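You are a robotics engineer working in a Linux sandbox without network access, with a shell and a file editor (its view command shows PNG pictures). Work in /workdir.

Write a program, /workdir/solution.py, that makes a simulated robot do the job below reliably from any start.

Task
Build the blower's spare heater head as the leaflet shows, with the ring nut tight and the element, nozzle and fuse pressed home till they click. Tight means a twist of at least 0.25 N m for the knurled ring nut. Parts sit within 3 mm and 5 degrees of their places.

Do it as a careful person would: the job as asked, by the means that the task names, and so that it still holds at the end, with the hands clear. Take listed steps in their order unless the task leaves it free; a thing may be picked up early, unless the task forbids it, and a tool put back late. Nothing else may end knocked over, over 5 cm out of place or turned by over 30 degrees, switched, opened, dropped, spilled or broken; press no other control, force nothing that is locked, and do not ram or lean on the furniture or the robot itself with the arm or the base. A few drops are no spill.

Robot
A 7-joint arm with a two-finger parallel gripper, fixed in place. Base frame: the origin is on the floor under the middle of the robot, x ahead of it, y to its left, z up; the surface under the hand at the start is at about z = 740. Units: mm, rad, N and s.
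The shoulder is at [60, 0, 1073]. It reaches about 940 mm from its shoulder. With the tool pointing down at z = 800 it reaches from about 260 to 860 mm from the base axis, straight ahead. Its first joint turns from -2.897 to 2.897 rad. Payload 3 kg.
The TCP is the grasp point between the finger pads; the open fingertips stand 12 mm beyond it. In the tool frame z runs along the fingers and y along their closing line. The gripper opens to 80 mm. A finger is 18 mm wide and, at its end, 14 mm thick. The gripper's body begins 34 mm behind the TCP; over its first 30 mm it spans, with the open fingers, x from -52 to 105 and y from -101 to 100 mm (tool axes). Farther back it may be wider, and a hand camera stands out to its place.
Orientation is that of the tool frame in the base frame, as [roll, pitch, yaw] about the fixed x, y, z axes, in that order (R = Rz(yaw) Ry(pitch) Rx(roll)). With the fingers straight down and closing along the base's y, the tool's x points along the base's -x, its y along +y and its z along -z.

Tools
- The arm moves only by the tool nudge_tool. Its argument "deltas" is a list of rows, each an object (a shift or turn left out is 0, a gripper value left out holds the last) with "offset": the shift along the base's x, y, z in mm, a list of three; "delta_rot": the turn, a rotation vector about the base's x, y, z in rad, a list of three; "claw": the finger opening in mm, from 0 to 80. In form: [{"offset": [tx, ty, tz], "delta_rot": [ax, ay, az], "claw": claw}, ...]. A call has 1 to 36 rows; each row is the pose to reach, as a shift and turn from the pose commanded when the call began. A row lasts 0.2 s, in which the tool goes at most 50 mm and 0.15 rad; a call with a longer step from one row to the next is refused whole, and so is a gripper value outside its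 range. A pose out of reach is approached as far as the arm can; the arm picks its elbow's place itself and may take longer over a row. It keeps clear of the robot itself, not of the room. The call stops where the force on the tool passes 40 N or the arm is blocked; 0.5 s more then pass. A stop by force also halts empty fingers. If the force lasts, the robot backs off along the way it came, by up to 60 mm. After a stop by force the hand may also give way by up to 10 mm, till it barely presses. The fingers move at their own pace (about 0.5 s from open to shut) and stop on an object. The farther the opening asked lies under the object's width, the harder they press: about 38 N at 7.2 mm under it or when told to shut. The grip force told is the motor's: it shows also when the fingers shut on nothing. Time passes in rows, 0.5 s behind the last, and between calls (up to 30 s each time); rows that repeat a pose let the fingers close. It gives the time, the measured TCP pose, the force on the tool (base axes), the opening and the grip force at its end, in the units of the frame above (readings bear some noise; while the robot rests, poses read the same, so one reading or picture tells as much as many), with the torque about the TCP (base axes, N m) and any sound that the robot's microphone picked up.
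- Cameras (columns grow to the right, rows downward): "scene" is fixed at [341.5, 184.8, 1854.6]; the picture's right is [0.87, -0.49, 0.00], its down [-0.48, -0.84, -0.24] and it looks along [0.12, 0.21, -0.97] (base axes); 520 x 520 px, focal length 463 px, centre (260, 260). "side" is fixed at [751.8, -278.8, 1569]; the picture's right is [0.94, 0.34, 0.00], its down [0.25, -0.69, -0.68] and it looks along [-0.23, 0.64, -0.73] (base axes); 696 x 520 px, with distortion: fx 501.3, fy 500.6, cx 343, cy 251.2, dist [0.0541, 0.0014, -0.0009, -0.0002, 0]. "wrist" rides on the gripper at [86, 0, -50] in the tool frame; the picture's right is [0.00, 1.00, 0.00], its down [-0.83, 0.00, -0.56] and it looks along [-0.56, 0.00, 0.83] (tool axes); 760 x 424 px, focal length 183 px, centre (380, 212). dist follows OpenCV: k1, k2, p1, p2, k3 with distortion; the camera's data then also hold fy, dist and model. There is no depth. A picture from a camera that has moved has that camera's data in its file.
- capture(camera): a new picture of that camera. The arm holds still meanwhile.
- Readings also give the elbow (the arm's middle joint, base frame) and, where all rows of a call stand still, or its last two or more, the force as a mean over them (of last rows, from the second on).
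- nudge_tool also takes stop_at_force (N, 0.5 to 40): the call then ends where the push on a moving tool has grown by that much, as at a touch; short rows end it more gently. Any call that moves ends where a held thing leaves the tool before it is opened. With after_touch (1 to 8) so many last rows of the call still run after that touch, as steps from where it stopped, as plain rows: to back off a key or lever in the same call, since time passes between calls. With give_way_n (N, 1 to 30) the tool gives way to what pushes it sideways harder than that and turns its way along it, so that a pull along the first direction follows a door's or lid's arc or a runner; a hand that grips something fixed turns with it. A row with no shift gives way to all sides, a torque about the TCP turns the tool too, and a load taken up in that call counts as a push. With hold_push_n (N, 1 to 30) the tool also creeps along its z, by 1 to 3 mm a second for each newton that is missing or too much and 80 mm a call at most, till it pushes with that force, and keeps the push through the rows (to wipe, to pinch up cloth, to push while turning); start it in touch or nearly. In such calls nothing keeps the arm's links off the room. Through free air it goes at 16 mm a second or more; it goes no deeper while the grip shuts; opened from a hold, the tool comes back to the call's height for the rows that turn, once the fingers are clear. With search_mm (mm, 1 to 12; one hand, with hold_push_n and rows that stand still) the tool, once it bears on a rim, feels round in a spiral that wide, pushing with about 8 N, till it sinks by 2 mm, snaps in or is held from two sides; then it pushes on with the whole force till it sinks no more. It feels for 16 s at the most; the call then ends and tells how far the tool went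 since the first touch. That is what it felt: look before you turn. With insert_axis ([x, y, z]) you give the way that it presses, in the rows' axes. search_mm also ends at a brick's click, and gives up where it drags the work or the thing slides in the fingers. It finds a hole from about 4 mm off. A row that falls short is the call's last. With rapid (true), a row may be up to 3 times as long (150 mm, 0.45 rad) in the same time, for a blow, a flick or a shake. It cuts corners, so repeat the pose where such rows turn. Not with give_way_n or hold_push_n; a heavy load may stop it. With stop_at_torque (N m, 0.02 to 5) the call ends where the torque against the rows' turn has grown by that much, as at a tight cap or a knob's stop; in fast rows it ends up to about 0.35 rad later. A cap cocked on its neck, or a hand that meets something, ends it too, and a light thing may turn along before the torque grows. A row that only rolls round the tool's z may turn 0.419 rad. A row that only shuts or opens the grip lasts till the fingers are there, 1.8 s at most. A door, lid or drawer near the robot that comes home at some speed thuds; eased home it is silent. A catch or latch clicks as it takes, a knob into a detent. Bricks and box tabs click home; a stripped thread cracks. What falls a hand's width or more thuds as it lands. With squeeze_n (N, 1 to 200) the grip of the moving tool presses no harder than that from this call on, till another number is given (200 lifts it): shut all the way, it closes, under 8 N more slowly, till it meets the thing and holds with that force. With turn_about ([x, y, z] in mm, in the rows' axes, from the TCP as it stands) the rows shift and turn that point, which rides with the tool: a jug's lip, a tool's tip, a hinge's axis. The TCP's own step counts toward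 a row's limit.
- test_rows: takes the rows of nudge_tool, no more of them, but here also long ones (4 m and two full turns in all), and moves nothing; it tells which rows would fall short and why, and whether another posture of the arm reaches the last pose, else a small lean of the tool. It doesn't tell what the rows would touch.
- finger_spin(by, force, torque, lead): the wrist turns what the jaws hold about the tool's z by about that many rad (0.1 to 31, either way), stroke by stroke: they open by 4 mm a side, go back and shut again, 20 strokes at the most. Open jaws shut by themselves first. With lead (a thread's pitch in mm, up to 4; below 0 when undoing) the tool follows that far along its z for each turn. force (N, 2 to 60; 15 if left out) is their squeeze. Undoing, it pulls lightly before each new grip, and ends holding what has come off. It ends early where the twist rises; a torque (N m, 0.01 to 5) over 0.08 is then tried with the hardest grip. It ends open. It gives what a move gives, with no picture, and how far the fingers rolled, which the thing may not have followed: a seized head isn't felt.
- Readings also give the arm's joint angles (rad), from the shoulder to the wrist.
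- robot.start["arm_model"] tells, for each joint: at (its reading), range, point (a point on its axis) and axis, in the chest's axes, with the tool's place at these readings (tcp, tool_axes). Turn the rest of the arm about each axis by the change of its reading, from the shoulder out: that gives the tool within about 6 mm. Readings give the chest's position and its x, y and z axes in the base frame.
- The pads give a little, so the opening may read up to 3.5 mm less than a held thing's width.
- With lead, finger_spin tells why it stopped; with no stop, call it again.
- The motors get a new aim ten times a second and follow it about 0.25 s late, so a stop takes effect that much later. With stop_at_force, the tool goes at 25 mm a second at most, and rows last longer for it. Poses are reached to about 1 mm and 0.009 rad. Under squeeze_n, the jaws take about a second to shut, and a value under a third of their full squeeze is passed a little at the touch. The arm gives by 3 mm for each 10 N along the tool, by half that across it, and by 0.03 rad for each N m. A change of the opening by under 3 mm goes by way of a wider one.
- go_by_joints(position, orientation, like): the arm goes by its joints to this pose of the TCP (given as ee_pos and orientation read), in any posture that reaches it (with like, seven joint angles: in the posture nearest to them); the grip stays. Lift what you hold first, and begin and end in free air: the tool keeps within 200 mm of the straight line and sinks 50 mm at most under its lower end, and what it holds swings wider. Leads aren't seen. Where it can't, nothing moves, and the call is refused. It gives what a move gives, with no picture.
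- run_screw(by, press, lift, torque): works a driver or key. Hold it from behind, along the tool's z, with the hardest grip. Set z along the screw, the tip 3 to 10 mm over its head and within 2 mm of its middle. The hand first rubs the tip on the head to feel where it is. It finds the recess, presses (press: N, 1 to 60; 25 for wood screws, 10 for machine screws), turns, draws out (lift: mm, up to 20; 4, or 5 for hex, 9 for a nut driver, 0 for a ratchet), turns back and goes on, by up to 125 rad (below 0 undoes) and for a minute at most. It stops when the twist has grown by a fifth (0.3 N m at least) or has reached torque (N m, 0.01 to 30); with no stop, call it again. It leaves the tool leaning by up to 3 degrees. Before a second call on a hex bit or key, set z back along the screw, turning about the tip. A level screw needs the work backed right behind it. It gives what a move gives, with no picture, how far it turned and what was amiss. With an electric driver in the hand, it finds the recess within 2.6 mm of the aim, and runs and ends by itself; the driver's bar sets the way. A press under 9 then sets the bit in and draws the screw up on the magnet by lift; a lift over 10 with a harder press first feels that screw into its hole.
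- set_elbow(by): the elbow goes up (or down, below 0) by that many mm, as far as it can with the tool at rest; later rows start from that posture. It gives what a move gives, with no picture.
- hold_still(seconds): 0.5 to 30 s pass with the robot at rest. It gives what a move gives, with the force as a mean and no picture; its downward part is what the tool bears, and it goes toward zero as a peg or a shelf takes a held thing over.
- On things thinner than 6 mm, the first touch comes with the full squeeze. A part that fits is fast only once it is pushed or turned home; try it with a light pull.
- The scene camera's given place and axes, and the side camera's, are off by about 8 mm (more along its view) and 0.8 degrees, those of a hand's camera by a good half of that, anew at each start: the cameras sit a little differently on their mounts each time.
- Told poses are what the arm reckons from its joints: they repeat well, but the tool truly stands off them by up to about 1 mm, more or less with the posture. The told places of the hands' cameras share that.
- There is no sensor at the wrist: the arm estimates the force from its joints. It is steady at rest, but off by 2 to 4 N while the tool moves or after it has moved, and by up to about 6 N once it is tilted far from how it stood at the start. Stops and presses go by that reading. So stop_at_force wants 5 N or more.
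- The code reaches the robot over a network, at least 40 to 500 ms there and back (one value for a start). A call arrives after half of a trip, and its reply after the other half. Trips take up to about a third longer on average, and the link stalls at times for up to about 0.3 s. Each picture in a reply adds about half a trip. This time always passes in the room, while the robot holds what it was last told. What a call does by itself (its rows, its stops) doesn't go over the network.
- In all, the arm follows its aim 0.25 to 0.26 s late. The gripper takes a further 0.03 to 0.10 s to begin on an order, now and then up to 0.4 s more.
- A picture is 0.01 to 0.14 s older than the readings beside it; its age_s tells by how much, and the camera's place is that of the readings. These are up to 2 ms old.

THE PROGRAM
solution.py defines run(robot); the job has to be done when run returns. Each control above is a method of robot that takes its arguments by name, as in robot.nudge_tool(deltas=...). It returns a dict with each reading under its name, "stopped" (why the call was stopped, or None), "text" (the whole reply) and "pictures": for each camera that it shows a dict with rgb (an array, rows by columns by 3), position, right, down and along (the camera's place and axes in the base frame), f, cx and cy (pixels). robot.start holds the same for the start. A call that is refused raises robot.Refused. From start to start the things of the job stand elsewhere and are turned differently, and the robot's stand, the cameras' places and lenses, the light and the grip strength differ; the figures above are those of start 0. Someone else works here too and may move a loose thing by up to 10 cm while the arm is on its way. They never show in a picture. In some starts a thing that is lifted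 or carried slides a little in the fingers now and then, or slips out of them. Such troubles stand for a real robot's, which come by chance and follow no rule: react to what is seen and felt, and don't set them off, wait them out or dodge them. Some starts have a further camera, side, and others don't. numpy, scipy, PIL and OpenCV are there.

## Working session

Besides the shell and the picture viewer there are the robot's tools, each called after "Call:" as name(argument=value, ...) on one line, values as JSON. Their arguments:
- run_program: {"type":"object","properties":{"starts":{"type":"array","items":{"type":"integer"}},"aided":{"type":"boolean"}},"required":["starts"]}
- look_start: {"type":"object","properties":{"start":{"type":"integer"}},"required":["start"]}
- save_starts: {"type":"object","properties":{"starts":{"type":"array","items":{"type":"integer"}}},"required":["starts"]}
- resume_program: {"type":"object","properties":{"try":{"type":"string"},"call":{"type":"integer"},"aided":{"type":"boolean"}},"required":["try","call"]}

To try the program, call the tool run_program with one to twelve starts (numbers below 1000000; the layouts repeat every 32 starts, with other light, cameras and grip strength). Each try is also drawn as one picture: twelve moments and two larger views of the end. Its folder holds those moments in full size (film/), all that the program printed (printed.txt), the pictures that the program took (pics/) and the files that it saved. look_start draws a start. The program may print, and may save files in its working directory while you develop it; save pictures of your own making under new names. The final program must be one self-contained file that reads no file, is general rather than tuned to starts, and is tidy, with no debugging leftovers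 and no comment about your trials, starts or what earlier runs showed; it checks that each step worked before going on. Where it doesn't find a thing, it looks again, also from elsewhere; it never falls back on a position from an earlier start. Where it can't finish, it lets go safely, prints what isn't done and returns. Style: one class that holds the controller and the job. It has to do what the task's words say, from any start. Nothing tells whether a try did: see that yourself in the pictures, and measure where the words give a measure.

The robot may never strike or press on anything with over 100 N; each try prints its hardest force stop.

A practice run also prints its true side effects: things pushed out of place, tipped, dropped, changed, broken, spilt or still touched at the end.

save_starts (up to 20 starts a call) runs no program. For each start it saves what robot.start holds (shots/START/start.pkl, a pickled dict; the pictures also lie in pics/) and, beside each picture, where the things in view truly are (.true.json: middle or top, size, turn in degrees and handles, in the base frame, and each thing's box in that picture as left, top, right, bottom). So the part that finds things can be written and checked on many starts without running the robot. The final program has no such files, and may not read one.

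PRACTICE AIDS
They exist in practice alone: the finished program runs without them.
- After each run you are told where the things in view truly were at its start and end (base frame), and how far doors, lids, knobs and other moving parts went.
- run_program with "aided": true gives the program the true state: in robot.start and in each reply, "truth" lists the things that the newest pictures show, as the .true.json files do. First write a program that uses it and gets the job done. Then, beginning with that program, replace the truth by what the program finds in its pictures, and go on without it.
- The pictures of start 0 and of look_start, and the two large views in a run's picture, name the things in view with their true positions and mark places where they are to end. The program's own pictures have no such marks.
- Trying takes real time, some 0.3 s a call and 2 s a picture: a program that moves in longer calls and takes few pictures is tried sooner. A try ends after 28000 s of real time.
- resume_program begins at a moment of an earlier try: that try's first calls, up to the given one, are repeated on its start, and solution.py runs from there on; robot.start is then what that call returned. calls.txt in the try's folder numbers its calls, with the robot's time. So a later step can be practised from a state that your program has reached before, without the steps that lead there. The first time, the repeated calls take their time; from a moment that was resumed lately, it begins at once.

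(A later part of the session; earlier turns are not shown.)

```bash
cd /workdir; cat > tl.py <<'E'
import json,glob,pickle,numpy as np
def truth(i):
    d={}
    for f in glob.glob(f'/workdir/shots/{i}/pics/*.true.json'):
        for t in json.load(open(f))['things']: d[t['name']]=t
    return d
def start(i): return pickle.load(open(f'/workdir/shots/{i}/start.pkl','rb'))
E
python3 -c "
from tl import *
for i in range(32):
    d=truth(i); s=start(i)
    parts=[n for n in d if 'board' not in n]
    r={n:np.hypot(d[n]['centre'][0]-60,d[n]['centre'][1]) for n in parts}
    P=np.array([d[n]['centre'][:2] for n in parts]); D=np.linalg.norm(P[:,None]-P[None],axis=2)+1e4*np.eye(len(P)); a,b=np.unravel_index(D.argmin(),D.shape)
    print(i,len(parts),'side' in s['pictures'],'H',d['heater housing']['centre'][:2],d['heater housing']['yaw'],'rH %.0f r %.0f..%.0f'%(r['heater housing'],min(r.values()),max(r.values())),'min %.0f %s-%s'%(D.min(),parts[a].split()[-1],parts[b].split()[-1]),[(n.split()[-1],d[n]['tilt'],d[n]['centre'][2]) for n in d if d[n]['tilt']])
print(set(n for i in range(32) for n in truth(i)))
print(set((n,tuple(t['size'])) for i in range(32) for n,t in truth(i).items()))
"
```

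```text
0 8 True H [380.0, 400.0] 171.0 rH 512 r 512..786 min 97 guard-fuse []
1 8 True H [549.0, 154.0] -178.0 rH 513 r 414..676 min 102 guard-nut []
2 8 True H [601.0, 425.0] 44.0 rH 688 r 518..766 min 98 guard-nut [('guard', 85, 769.0)]
3 8 True H [425.0, 434.0] -31.0 rH 567 r 567..828 min 97 guard-fuse [('nut', 11, 756.0)]
4 8 True H [527.0, -7.0] 3.0 rH 467 r 467..773 min 91 guard-nut []
5 8 True H [307.0, 437.0] 21.0 rH 502 r 467..800 min 108 nut-nozzle [('nut', 10, 755.0), ('nozzle', 17, 772.0)]
6 8 True H [604.0, 127.0] -154.0 rH 559 r 544..768 min 93 sleeve-disc []
7 8 True H [639.0, -158.0] -6.0 rH 600 r 447..795 min 118 sleeve-disc [('sleeve', 90, 757.0)]
8 8 True H [668.0, -2.0] -126.0 rH 608 r 444..761 min 73 sleeve-disc []
9 8 True H [542.0, 527.0] 85.0 rH 714 r 518..788 min 80 guard-fuse []
10 8 True H [568.0, -18.0] -99.0 rH 508 r 470..801 min 89 disc-nozzle []
11 8 True H [597.0, -67.0] 128.0 rH 541 r 394..650 min 81 guard-fuse [('nut', 13, 757.0)]
12 8 True H [653.0, 228.0] 146.0 rH 635 r 359..817 min 61 sleeve-disc []
13 8 True H [668.0, 178.0] 1.0 rH 634 r 468..764 min 87 disc-element [('disc', 29, 752.0)]
14 8 True H [465.0, 84.0] 40.0 rH 414 r 414..805 min 102 sleeve-fuse []
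15 8 True H [538.0, -66.0] 104.0 rH 483 r 483..790 min 94 sleeve-disc [('nut', 14, 757.0)]
16 8 True H [478.0, 539.0] 133.0 rH 682 r 468..827 min 115 sleeve-element [('sleeve', 90, 757.0)]
17 8 True H [476.0, 528.0] 120.0 rH 672 r 672..870 min 70 guard-fuse [('nozzle', 19, 772.0)]
18 8 True H [592.0, 481.0] -46.0 rH 717 r 586..846 min 72 nozzle-fuse [('sleeve', 90, 757.0), ('nozzle', 13, 771.0)]
19 8 True H [648.0, -26.0] 17.0 rH 589 r 377..823 min 65 guard-fuse [('fuse', 90, 748.0)]
20 8 True H [629.0, 42.0] 85.0 rH 571 r 520..743 min 84 nut-fuse [('sleeve', 90, 757.0)]
21 8 True H [524.0, -48.0] -159.0 rH 466 r 466..780 min 122 disc-nozzle [('nut', 14, 757.0)]
22 8 True H [534.0, -44.0] 106.0 rH 476 r 343..795 min 85 guard-fuse []
23 8 True H [483.0, 357.0] 123.0 rH 554 r 554..861 min 112 sleeve-guard []
24 8 True H [643.0, 451.0] -111.0 rH 737 r 658..906 min 53 disc-element [('disc', 38, 754.0)]
25 8 True H [648.0, 544.0] 170.0 rH 801 r 454..843 min 103 element-fuse []
26 8 True H [695.0, 96.0] -88.0 rH 642 r 455..797 min 104 housing-sleeve [('sleeve', 74, 768.0), ('nut', 15, 758.0), ('nozzle', 16, 771.0)]
27 8 True H [485.0, -13.0] 134.0 rH 425 r 398..792 min 126 sleeve-element []
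28 8 True H [424.0, 467.0] 135.0 rH 592 r 542..781 min 70 sleeve-element []
29 8 True H [519.0, 514.0] 142.0 rH 689 r 384..824 min 149 sleeve-element [('nozzle', 15, 771.0)]
30 8 True H [618.0, 460.0] 38.0 rH 723 r 512..897 min 117 sleeve-element [('nut', 10, 755.0)]
31 8 True H [633.0, 463.0] -142.0 rH 737 r 435..798 min 68 guard-fuse []
{'mica sleeve', 'heater housing', 'knurled ring nut', 'heating element', 'thermal fuse', 'element board', 'guard board', 'diffuser disc', 'ribbed guard', 'copper nozzle'}
{('copper nozzle', (47.0, 47.0, 52.0)), ('guard board', (200.0, 180.0, 31.0)), ('heating element', (26.0, 26.0, 118.0)), ('ribbed guard', (49.0, 49.0, 121.0)), ('element board', (200.0, 180.0, 35.0)), ('diffuser disc', (32.0, 32.0, 12.0)), ('heater housing', (150.0, 130.0, 76.0)), ('thermal fuse', (16.0, 16.0, 40.0)), ('mica sleeve', (33.0, 33.0, 91.0)), ('knurled ring nut', (58.0, 58.0, 21.0))}
```

Call:
look_start(start=2)

```text
clock: 0.0
ee_pos: [231.5, 494.7, 1006.3]
orientation: [-3.141, 0.0, 3.14]
wrist_force: [0.0, 0.0, 0.0]
ft_torque: [0.0, 0.0, 0.0]
width: 80.0
gripper_force: 0.1
joint angles: [1.234, 0.005, 0.003, 2.241, 0.0, 0.895, 1.237]
elbow: [87.9, 79.0, 1388.9]
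chest position: [-0.1, -0.1, 1072.9]
chest axes: [[1.0, 0.0, 0.0], [0.0, 1.0, 0.0], [0.0, 0.0, 1.0]]
pictures: runs/003_start2/pics/000_scene.png, runs/003_start2/pics/000_wrist.png, runs/003_start2/pics/000_side.png
```

```bash
cd /workdir; python3 -c "
from tl import *
import cv2
ims=[]
for i in [2,7,16,18,19,20,24,26,13]:
    s=start(i)
    im=s['pictures']['side']['rgb'][:,:,::-1].copy()
    cv2.putText(im,str(i),(5,25),0,0.8,(0,255,255),2)
    ims.append(cv2.resize(im,(696,520)))
g=np.vstack([np.hstack(ims[r*3:r*3+3]) for r in range(3)])
cv2.imwrite('v/a.png',g)
"
```

```text
(no output)
```

View /workdir/v/a.png

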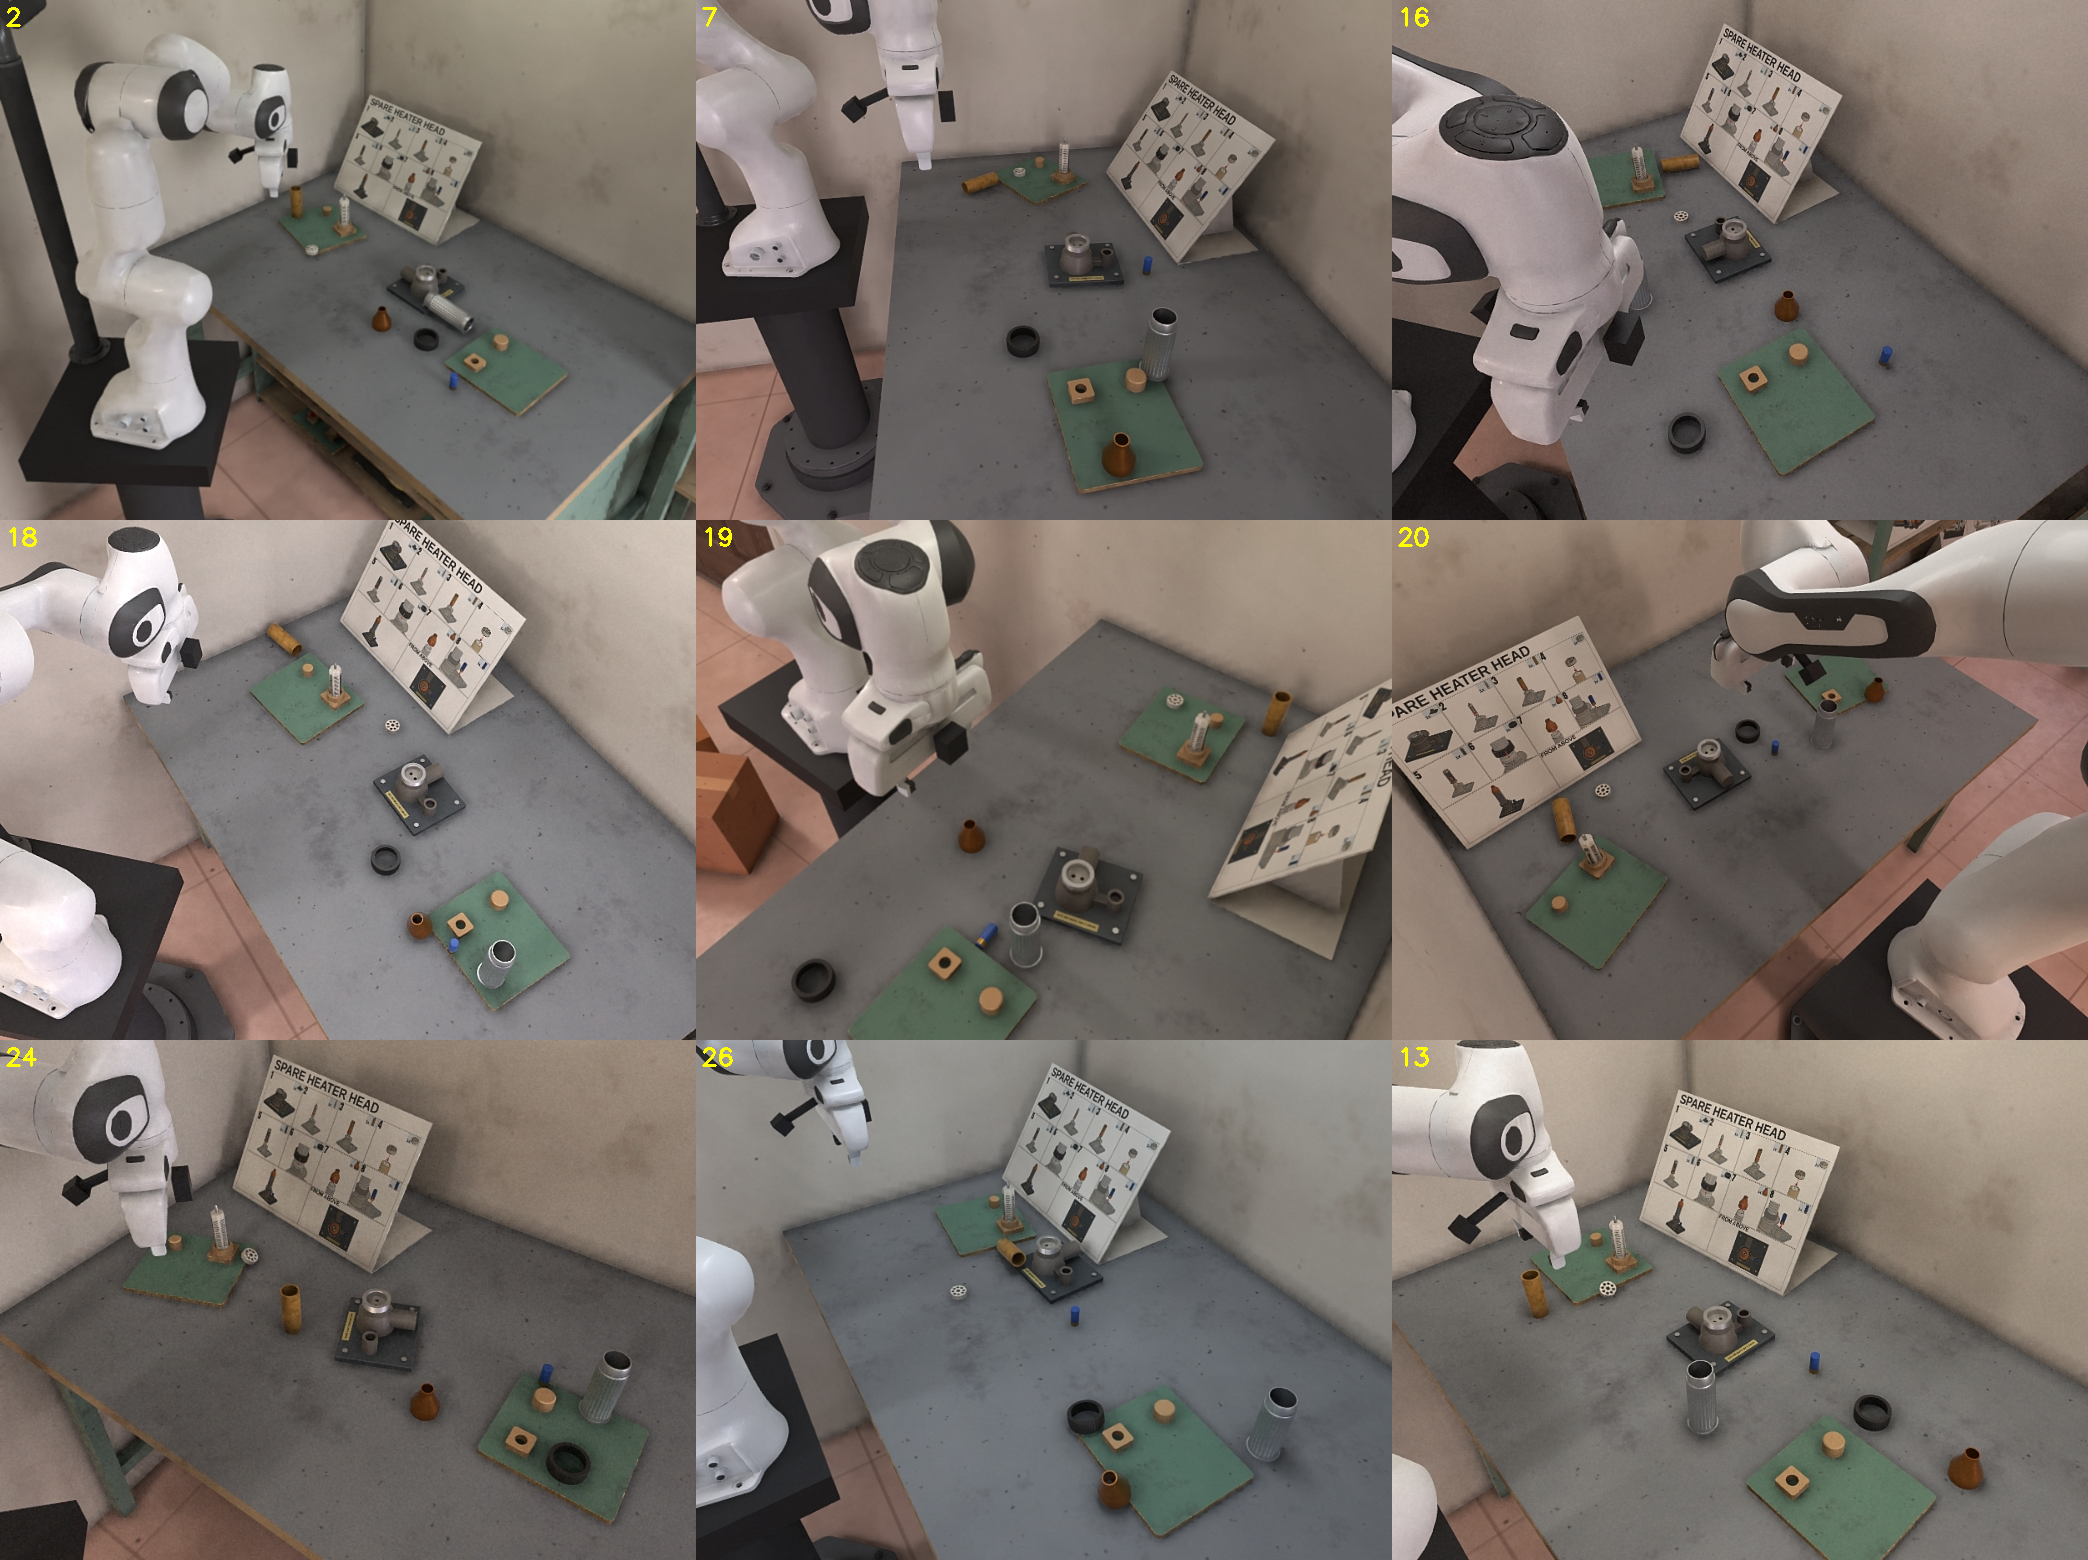

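```bash
cd /workdir; mkdir -p dev; cat > dev/base.py <<'E'
import numpy as np, cv2, pickle, time
from scipy.spatial.transform import Rotation as Rot
DOWN=np.diag([-1.,1,-1])
def Rz(a): return Rot.from_rotvec([0,0,a]).as_matrix()
def rv(v): return Rot.from_rotvec(v).as_matrix()
class B:
    def __init__(s,robot):
        s.r=robot; s.last=robot.start; s.truth={}
        s.take(robot.start); s.cp,s.cR=s.p.copy(),s.R.copy(); s.shots=[]
    def take(s,o):
        s.last=o
        if 'ee_pos' in o:
            s.p=np.array(o['ee_pos'],float); s.R=Rot.from_euler('xyz',o['orientation']).as_matrix()
        for t in o.get('truth',[]) or []: s.truth[t['name'].split()[-1]]=t
        return o
    def rows(s,p,R,step=40,turn=0.13):
        d=np.array(p)-s.cp; w=Rot.from_matrix(R@s.cR.T).as_rotvec()
        n=int(max(1,np.ceil(np.linalg.norm(d)/step),np.ceil(np.linalg.norm(w)/turn)))
        return [dict(offset=(d*k/n).tolist(),delta_rot=(w*k/n).tolist()) for k in range(1,n+1)]
    def go(s,p,R=None,claw=None,step=40,turn=0.13,hold=1,**kw):
        R=s.cR if R is None else R
        rows=s.rows(p,R,step,turn); rows+= [dict(rows[-1]) for _ in range(hold)]
        if claw is not None:
            for r in rows: r['claw']=claw
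        o=s.take(s.r.nudge_tool(deltas=rows,**kw))
        if o['stopped']: s.cp,s.cR=s.p.copy(),s.R.copy()
        else: s.cp,s.cR=np.array(p,float),R.copy()
        return o
    def cap(s,cam='wrist',tag=''):
        o=s.take(s.r.capture(camera=cam)); pic=o['pictures'][cam]
        s.shots.append(dict(pic=pic,p=s.p.copy(),R=s.R.copy(),tag=tag,cam=cam,width=s.last.get('width')))
        return pic
    def save(s): pickle.dump(dict(shots=s.shots,truth=s.truth),open('shots.pkl','wb'))
    def show(s,tag=''):
        o=s.last
        print(tag,'t',o.get('clock'),'p',np.round(s.p,1),'cp',np.round(s.cp,1),'F',o.get('wrist_force'),'T',o.get('ft_torque'),'w',o.get('width'),'g',o.get('gripper_force'),'stop',o.get('stopped'),{k:v for k,v in o.items() if 'sound' in k or 'heard' in k})
E
cat > dev/e1.py <<'E'
def run(robot):
    b=B(robot)
    print(b.truth.keys())
    T=dict(b.truth)
    first=True
    for n,up in [('housing',25),('element',15),('sleeve',15),('disc',30),('nut',30),('guard',15),('nozzle',20),('fuse',20)]:
        c=np.array(T[n]['centre']); top=T[n]['foot_top_z'][1]
        az=np.arctan2(c[1],c[0]-60)
        o=b.go([b.cp[0],b.cp[1],950])
        o=b.go([c[0],c[1],950],Rz(az)@DOWN)
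        for k,(da,back,h) in enumerate([(0,0,up),(0,-70,up+30),(1.5,0,up)]):
            R=Rz(az+da)@DOWN
            p=np.array([c[0],c[1],top+h])+R[:,0]*back
            o=b.go(p,R); b.show(n)
            if first: print(o['text'],list(o.keys()),list(o.get('pictures',{})));first=False
            b.cap(tag=f'{n}{k}')
    print(b.last['text'],list(b.last))
    b.save()
E
cat dev/base.py dev/e1.py > solution.py
```

```text
(no output)
```

Call:
run_program(starts=[1], aided=true)

```text
start 1: the program ran to its end; ended at 91 s after 64 calls; force stops 1, the hardest at 40 N; side effects: none; picture: runs/004_start1/film.png
truly, at the start (base frame, mm): heater housing middle [549.0, 154.0, 778.0], turned -178.0 degrees; mica sleeve middle [551.0, 264.0, 785.0], turned -81.0 degrees; diffuser disc middle [533.0, 483.0, 755.0], turned 172.0 degrees; ribbed guard middle [508.0, -103.0, 800.0], turned -165.0 degrees; heating element middle [624.0, 360.0, 810.0], turned -82.0 degrees; knurled ring nut middle [589.0, -41.0, 750.0], turned 79.0 degrees; copper nozzle middle [469.0, -295.0, 766.0], turned -73.0 degrees; thermal fuse middle [474.0, 18.0, 760.0], turned -76.0 degrees
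truly, at the end (base frame, mm): heater housing middle [549.0, 154.0, 778.0], turned -178.0 degrees; mica sleeve middle [551.0, 264.0, 785.0], turned -81.0 degrees; diffuser disc middle [533.0, 483.0, 755.0], turned 172.0 degrees; ribbed guard middle [508.0, -103.0, 800.0], turned -165.0 degrees; heating element middle [624.0, 360.0, 810.0], turned -82.0 degrees; knurled ring nut middle [589.0, -41.0, 750.0], turned 79.0 degrees; copper nozzle middle [469.0, -295.0, 766.0], turned -73.0 degrees; thermal fuse middle [474.0, 18.0, 760.0], turned -76.0 degrees; guard board middle [687.0, -290.0, 755.0], turned -84.0 degrees; element board middle [572.0, 403.0, 757.0], turned -82.0 degrees
. 884.] F [0.2, 0.7, 1.0] T [0.08, 0.09, -0.01] w 80.0 g 0.1 stop None {}
sleeve t 26.7 p [550.1 264.7 845.7] cp [551. 264. 846.] F [0.8, 0.3, -0.2] T [-0.06, 0.05, 0.06] w 80.0 g 0.1 stop None {}
sleeve t 28.2 p [612.5 297.4 876.2] cp [612.7 297.1 876. ] F [-0.1, -0.6, 0.6] T [0.23, -0.07, 0.05] w 80.0 g 0.1 stop None {}
sleeve t 31.7 p [551.3 264.2 846.4] cp [551. 264. 846.] F [1.0, 0.7, -0.5] T [0.1, 0.12, 0.15] w 80.0 g 0.1 stop None {}
disc t 37.9 p [532.6 483.2 791.2] cp [533. 483. 791.] F [1.7, 0.0, 0.3] T [0.02, 0.16, 0.08] w 80.0 g 0.1 stop None {}
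disc t 39.3 p [571.3 520.1 813.1] cp [571.3 520.1 813.1] F [1.0, -1.3, 0.6] T [0.12, -0.02, 0.22] w 80.0 g 0.0 stop stopped in row 3: the force on the tool passed its limit at 40 N (the readings are from after the stop); the commanded pose is now the measured one {}
disc t 42.8 p [532.8 483.1 792.4] cp [533. 483. 791.] F [0.1, 0.5, 0.6] T [0.05, 0.02, 0.0] w 80.0 g 0.0 stop None {}
nut t 50.9 p [588.7 -41.2 792.2] cp [589. -41. 791.] F [1.3, 1.1, 0.5] T [-0.07, 0.12, 0.11] w 80.0 g 0.0 stop None {}
nut t 52.4 p [659.  -45.9 822.3] cp [658.8 -46.4 821. ] F [0.9, 0.2, 0.1] T [-0.04, 0.01, 0.05] w 80.0 g 0.0 stop None {}
nut t 55.9 p [588.8 -41.3 792.1] cp [589. -41. 791.] F [1.0, 2.1, -0.7] T [0.08, 0.15, 0.12] w 80.0 g 0.0 stop None {}
guard t 62.4 p [ 507.5 -102.6  876.9] cp [ 508. -103.  876.] F [0.6, 1.6, 0.5] T [-0.04, 0.11, 0.12] w 80.0 g 0.1 stop None {}
guard t 63.9 p [ 575.8 -119.   907.2] cp [ 576.2 -118.7  906. ] F [-0.4, -0.2, 0.6] T [0.05, -0.06, 0.08] w 80.0 g 0.0 stop None {}
guard t 67.4 p [ 507.8 -103.1  877. ] cp [ 508. -103.  876.] F [0.3, 0.6, 0.1] T [0.03, 0.02, 0.01] w 80.0 g 0.1 stop None {}
nozzle t 74.4 p [ 468.9 -295.   812.6] cp [ 469. -295.  812.] F [1.1, 1.1, 0.5] T [-0.07, 0.16, 0.05] w 80.0 g 0.0 stop None {}
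nozzle t 76.0 p [ 526.1 -335.3  843. ] cp [ 525.8 -335.9  842. ] F [-0.9, 0.2, -1.0] T [0.09, -0.06, -0.12] w 80.0 g 0.1 stop None {}
nozzle t 79.5 p [ 468.4 -294.9  813.2] cp [ 469. -295.  812.] F [1.1, 0.8, 0.4] T [0.04, 0.15, 0.09] w 80.0 g 0.0 stop None {}
fuse t 85.4 p [474.1  18.1 801.3] cp [474.  18. 800.] F [1.3, -0.2, -0.2] T [0.09, 0.27, -0.04] w 80.0 g 0.0 stop None {}
fuse t 86.9 p [543.6  21.1 830.7] cp [543.9  21.  830. ] F [0.1, 0.6, 0.3] T [0.04, 0.0, 0.1] w 80.0 g 0.0 stop None {}
fuse t 90.5 p [473.8  18.2 801.2] cp [474.  18. 800.] F [1.6, 0.8, 0.4] T [0.02, 0.16, 0.06] w 80.0 g 0.1 stop None {}
taken ['stopped', 'text', 'taken', 'truth', 'pictures']
```

```bash
cd /workdir; ls runs/004_start1 runs/004_start1/pics | head -40; head -c 2500 runs/004_start1/printed.txt; head -20 runs/004_start1/calls.txt; python3 -c "
import pickle,cv2,numpy as np
d=pickle.load(open('runs/004_start1/shots.pkl','rb'))
S=d['shots']
for g in range(2):
    ims=[s['pic']['rgb'][:,:,::-1] for s in S[g*12:g*12+12]]
    cv2.imwrite(f'v/w{g}.png',np.vstack([np.hstack([im[:,130:630] for im in ims[r*3:r*3+3]]) for r in range(4)]))
"
```

```text
runs/004_start1:
calls.txt
film
film.png
pics
printed.txt
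shots.pkl
solution.py

runs/004_start1/pics:
000_scene.json
000_scene.png
000_side.json
000_side.png
000_wrist.json
000_wrist.png
004_wrist.json
004_wrist.png
007_wrist.json
007_wrist.png
009_wrist.json
009_wrist.png
014_wrist.json
014_wrist.png
017_wrist.json
017_wrist.png
019_wrist.json
019_wrist.png
024_wrist.json
024_wrist.png
026_wrist.json
026_wrist.png
029_wrist.json
029_wrist.png
034_wrist.json
034_wrist.png
036_wrist.json
036_wrist.png
038_wrist.json
038_wrist.png
dict_keys(['housing', 'sleeve', 'disc', 'guard', 'element', 'nut', 'nozzle', 'fuse'])
housing t 4.5 p [549.  154.4 840.7] cp [549. 154. 841.] F [0.3, 1.0, 0.8] T [-0.01, 0.01, 0.12] w 80.0 g 0.1 stop None {}
clock: 4.5
ee_pos: [549.0, 154.4, 840.7]
orientation: [3.138, -0.003, -2.838]
wrist_force: [0.3, 1.0, 0.8]
ft_torque: [-0.01, 0.01, 0.12]
width: 80.0
gripper_force: 0.1
joint angles: [0.286, 0.305, 0.019, 2.353, -0.007, 0.487, 0.005]
elbow: [226.1, 49.8, 1349.9]
joints allow a turn about the tool's z of: [2.793, -4.363]
chest position: [-0.1, -0.1, 1073.1]
chest axes: [[1.0, 0.0, 0.0], [0.0, 1.0, 0.0], [0.0, 0.0, 1.0]] ['stopped', 'text', 'clock', 'ee_pos', 'orientation', 'wrist_force', 'ft_torque', 'width', 'gripper_force', 'joint angles', 'elbow', "joints allow a turn about the tool's z of", 'chest position', 'chest axes', 'truth', 'pictures'] []
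housing t 6.0 p [616.  175.2 871. ] cp [615.8 175.  871. ] F [0.6, 0.1, 0.4] T [0.03, -0.05, 0.05] w 80.0 g 0.1 stop None {}
housing t 9.5 p [549.3 154.  841.1] cp [549. 154. 841.] F [0.7, 0.6, -0.6] T [0.06, 0.01, 0.09] w 80.0 g 0.1 stop None {}
element t 15.4 p [624.1 359.7 883.5] cp [624. 360. 884.] F [-0.2, 0.3, 1.3] T [0.06, -0.15, 0.15] w 80.0 g 0.0 stop None {}
element t 16.9 p [682.4 397.6 914. ] cp [683.  397.7 914. ] F [0.5, 0.2, 0.0] T [-0.07, 0.0, 0.01] w 80.0 g 0.0 stop None {}
element t 20.3 p [623.9 359.8 884.1] cp [624. 360. 884.] F [0.2, 0.7, 1.0] T [0.08, 0.09, -0.01] w 80.0 g 0.1 stop None {}
sleeve t 26.7 p [550.1 264.7 845.7] cp [551. 264. 846.] F [0.8, 0.3, -0.2] T [-0.06, 0.05, 0.06] w 80.0 g 0.1 stop None {}
sleeve t 28.2 p [612.5 297.4 876.2] cp [612.7 297.1 876. ] F [-0.1, -0.6, 0.6] T [0.23, -0.07, 0.05] w 80.0 g 0.1 stop None {}
sleeve t 31.7 p [551.3 264.2 846.4] cp [551. 264. 846.] F [1.0, 0.7, -0.5] T [0.1, 0.12, 0.15] w 80.0 g 0.1 stop None {}
disc t 37.9 p [532.6 483.2 791.2] cp [533. 483. 791.] F [1.7, 0.0, 0.3] T [0.02, 0.16, 0.08] w 80.0 g 0.1 stop None {}
disc t 39.3 p [571.3 520.1 813.1] cp [571.3 520.1 813.1] F [1.0, -1.3, 0.6] T [0.12, -0.02, 0.22] w 80.0 g 0.0 stop stopped in row 3: the force on the tool passed its limit at 40 N (the readings are from after the stop); the commanded pose is now the measured one {}
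disc t 42.8 p [532.8 483.1 792.4] cp [533. 483. 791.] F [0.1, 0.5, 0.6] T [0.05, 0.02, 0.0] w 80.0 g 0.0 stop None {}
nut t 50.9 p [588.7 -41.2 792.2] cp [589. -41. 791.] F [1.3, 1.1, 0.5] T [-0.07, 0.12, 0.11] w 80.0 g 0.0 stop None {}
nut t 52.4 p [659.  -41 1.4 s nudge_tool
2 3.1 s nudge_tool
3 4.5 s nudge_tool
4 4.7 s capture
5 6.0 s nudge_tool
6 6.1 s capture
7 9.5 s nudge_tool
8 9.6 s capture
9 11.2 s nudge_tool
10 14.0 s nudge_tool
11 15.4 s nudge_tool
12 15.5 s capture
13 16.9 s nudge_tool
14 17.0 s capture
15 20.3 s nudge_tool
16 20.5 s capture
17 21.8 s nudge_tool
18 25.2 s nudge_tool
19 26.7 s nudge_tool
20 26.9 s capture
```

View /workdir/v/w0.png

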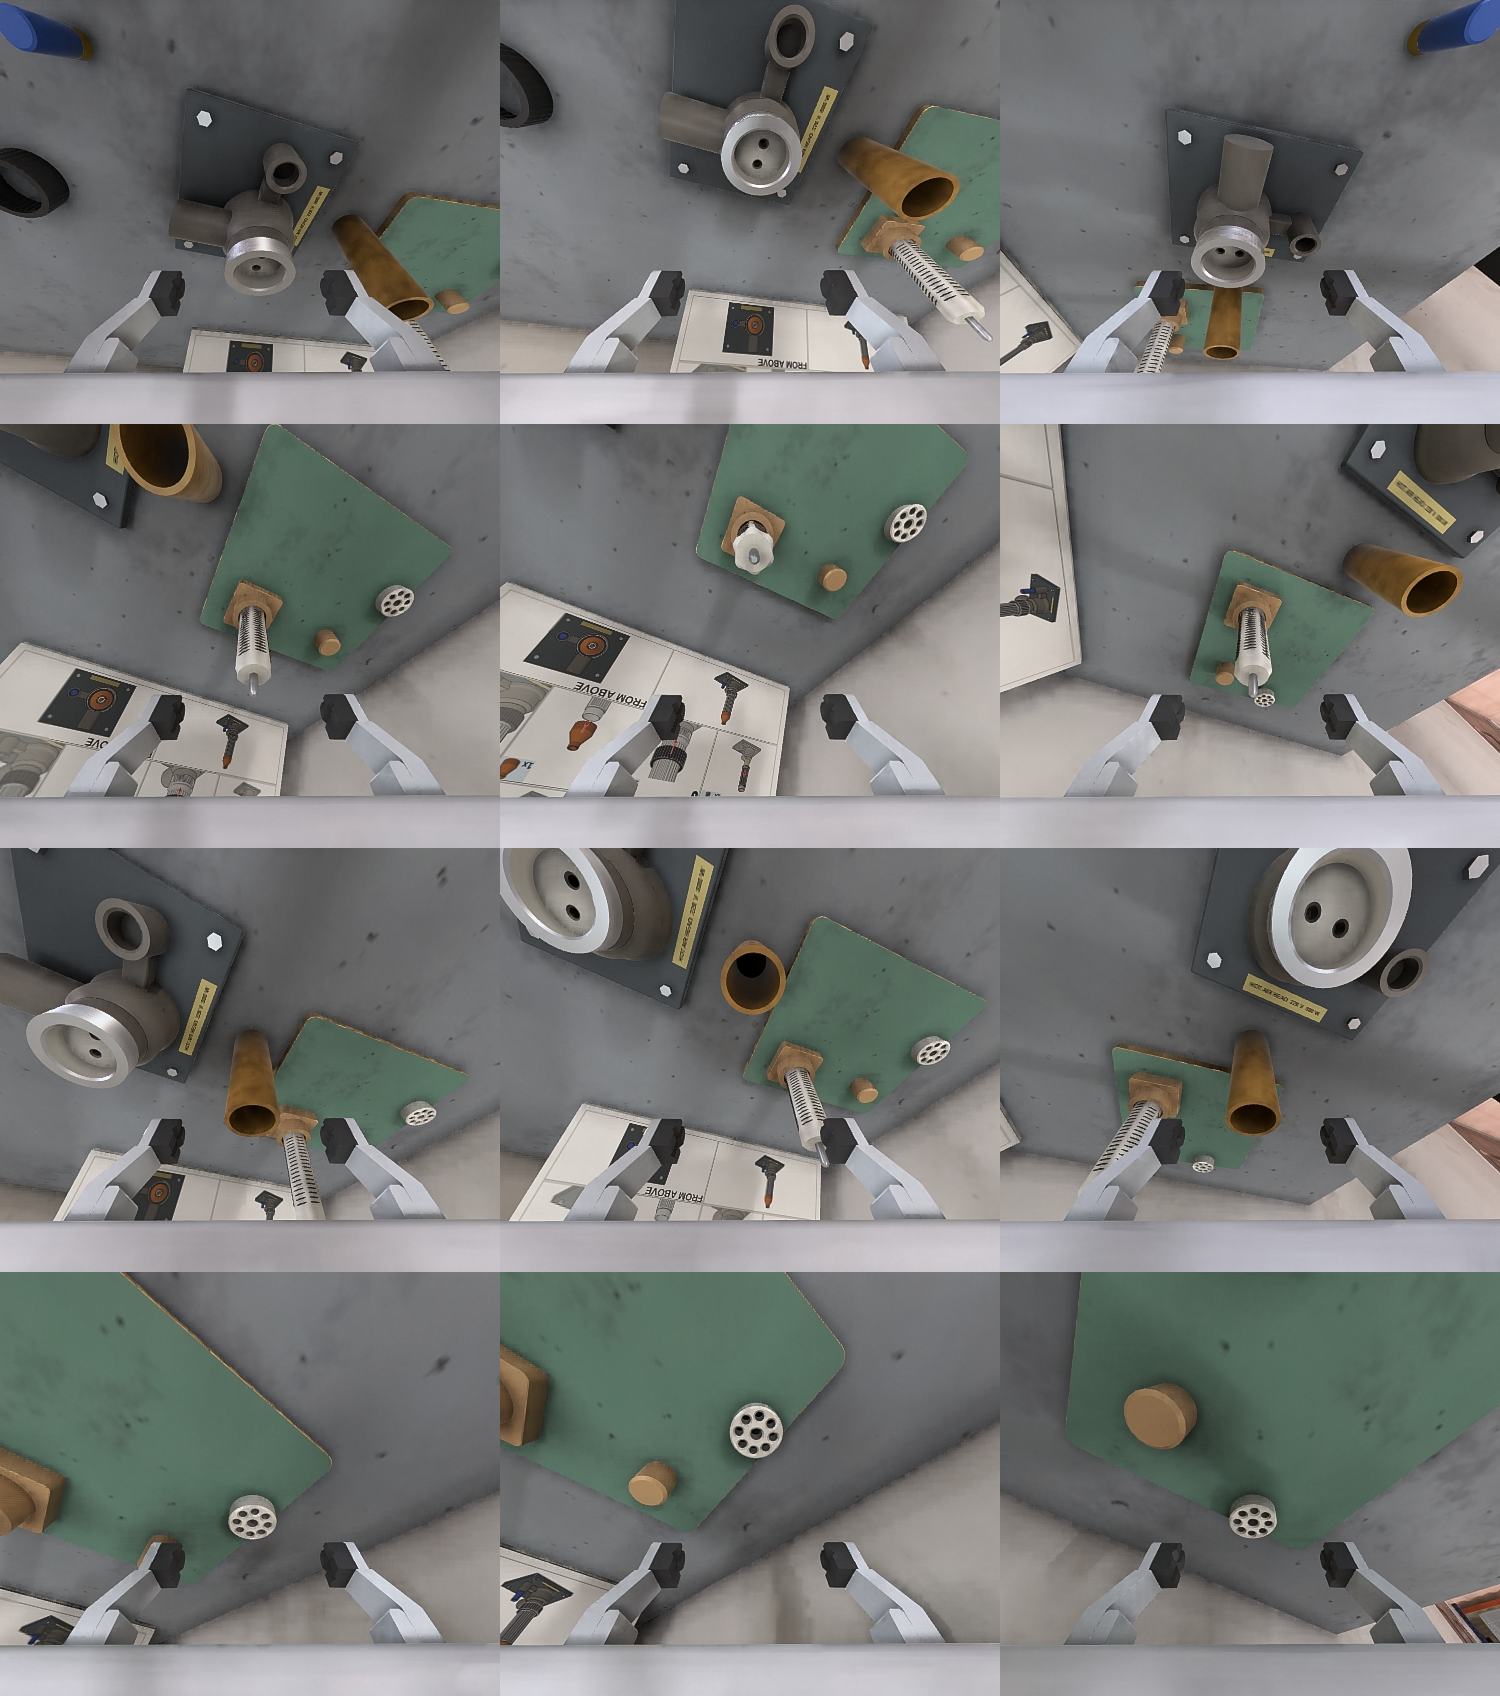

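View /workdir/v/w1.png

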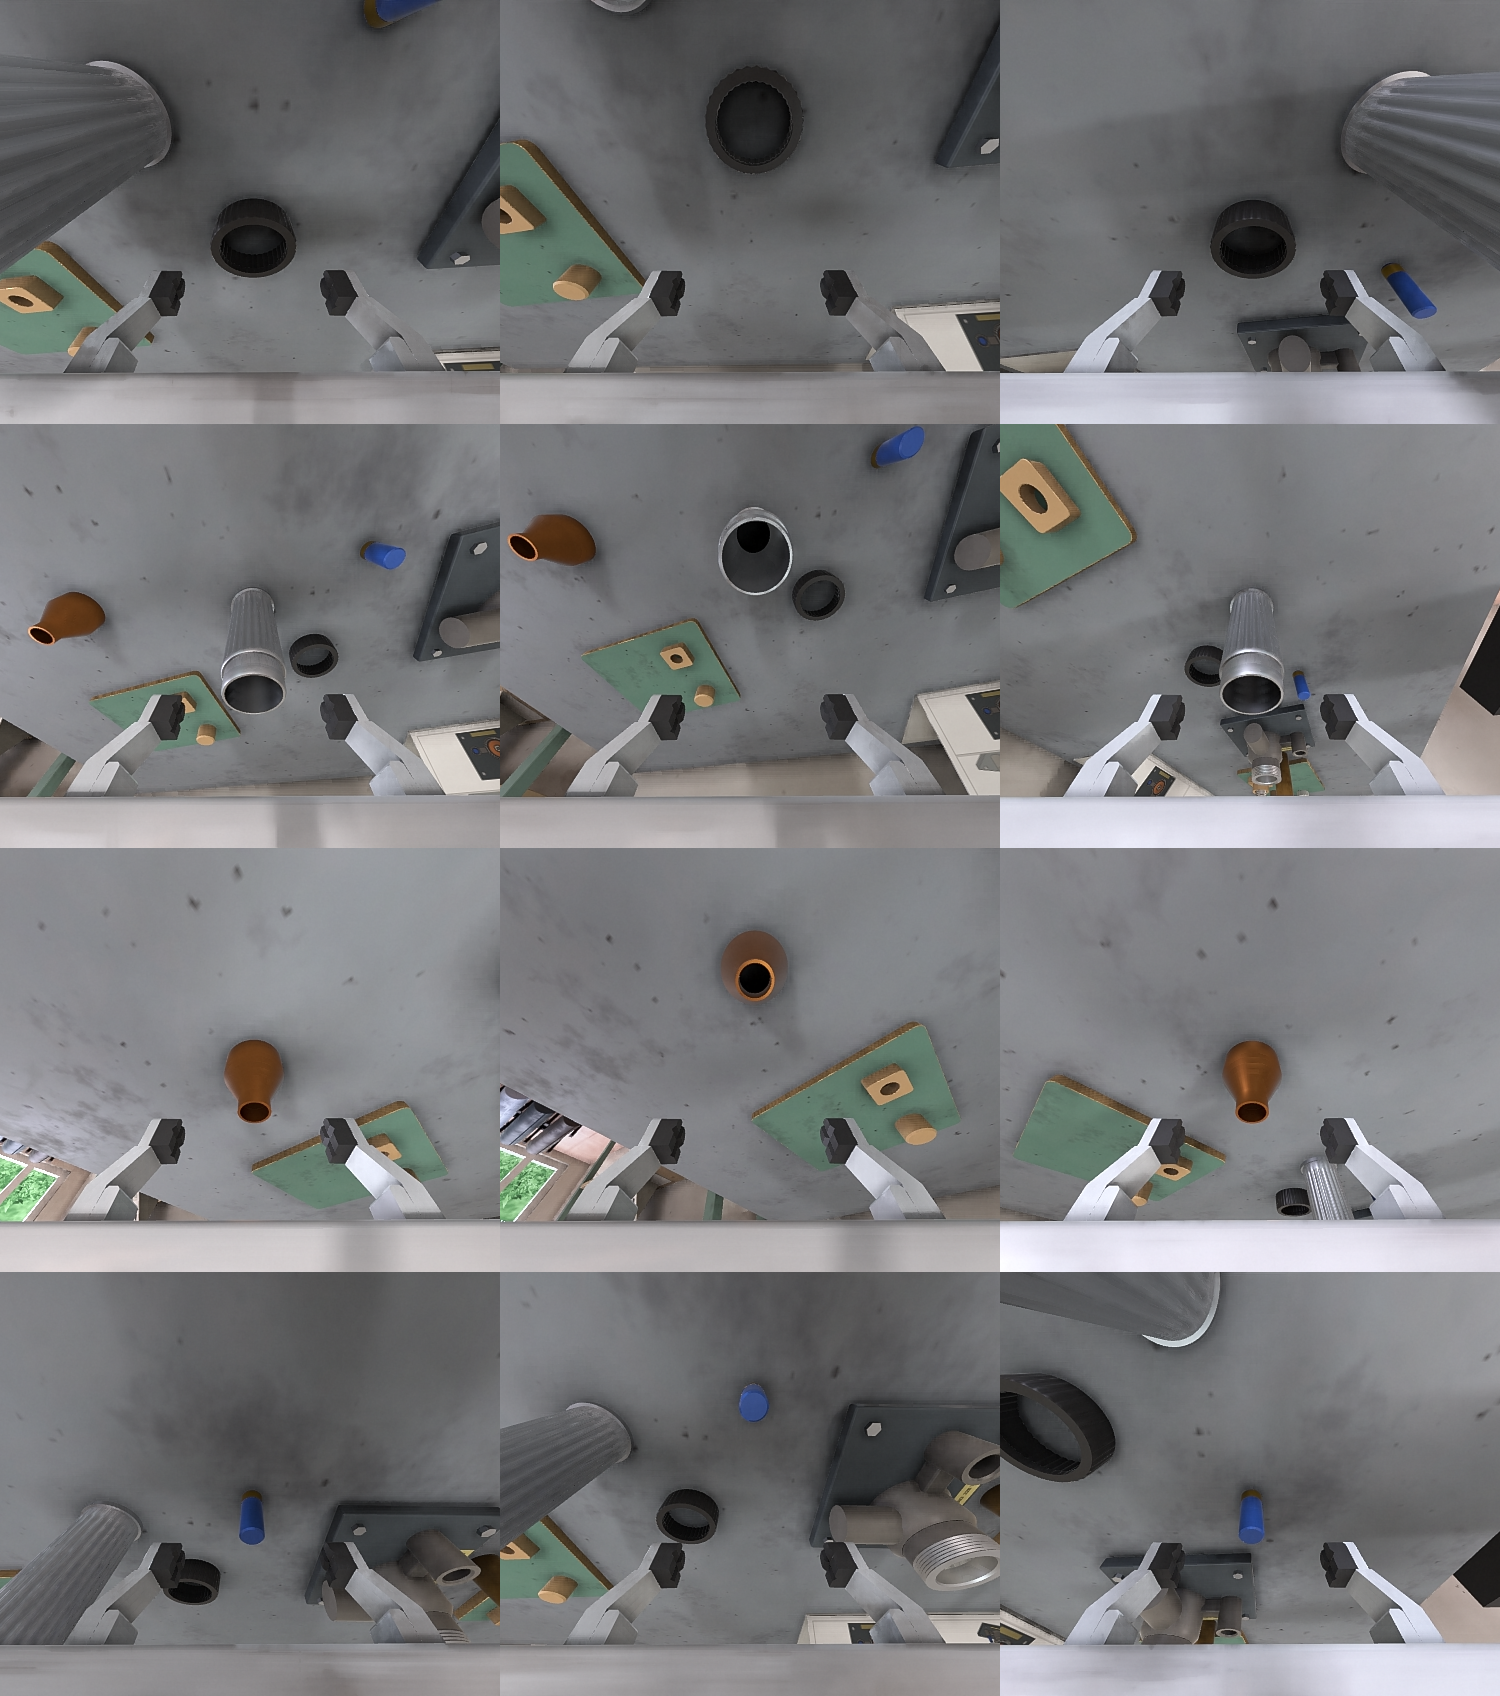

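```bash
cd /workdir; pip list 2>/dev/null | head -50; cat >> tl.py <<'E'
import cv2
def proj(pic,P):
    P=np.asarray(P,float); d=P-pic['position']
    z=d@pic['along']; x=d@pic['right']/z; y=d@pic['down']/z
    if 'dist' in pic:
        k1,k2,p1,p2,k3=pic['dist']; r=x*x+y*y; q=1+k1*r+k2*r*r+k3*r**3
        x,y=x*q+2*p1*x*y+p2*(r+2*x*x),y*q+p1*(r+2*y*y)+2*p2*x*y
    return np.stack([pic['cx']+pic['f']*x,pic['cy']+pic.get('fy',pic['f'])*y],-1)
def ray(pic,u,v):
    return pic['along']+pic['right']*(u-pic['cx'])/pic['f']+pic['down']*(v-pic['cy'])/pic.get('fy',pic['f'])
def back(pic,u,v,z=740):
    d=ray(pic,u,v); return pic['position']+d*(z-pic['position'][2])/d[2]
E
python3 -c "
from tl import *
ims=[]
for i in range(32):
    s=start(i); pic=s['pictures']['scene']
    X,Y=np.meshgrid(np.arange(1300,-200,-4.),np.arange(1100,-900,-4.),indexing='ij')
    uv=proj(pic,np.stack([X,Y,740+0*X],-1)).astype(np.float32)
    im=cv2.remap(pic['rgb'][:,:,::-1].copy(),uv[...,0],uv[...,1],cv2.INTER_LINEAR)
    cv2.circle(im,(275,310),int(850/4),(0,255,255),1);cv2.circle(im,(275,310),3,(0,255,255),-1)
    cv2.putText(im,str(i),(5,25),0,0.8,(0,255,255),2)
    ims.append(im)
for g in range(2):
    cv2.imwrite(f'v/r{g}.png',np.vstack([np.hstack(ims[g*16+r*4:g*16+r*4+4]) for r in range(4)]))
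"
```

```text
(no output)
```

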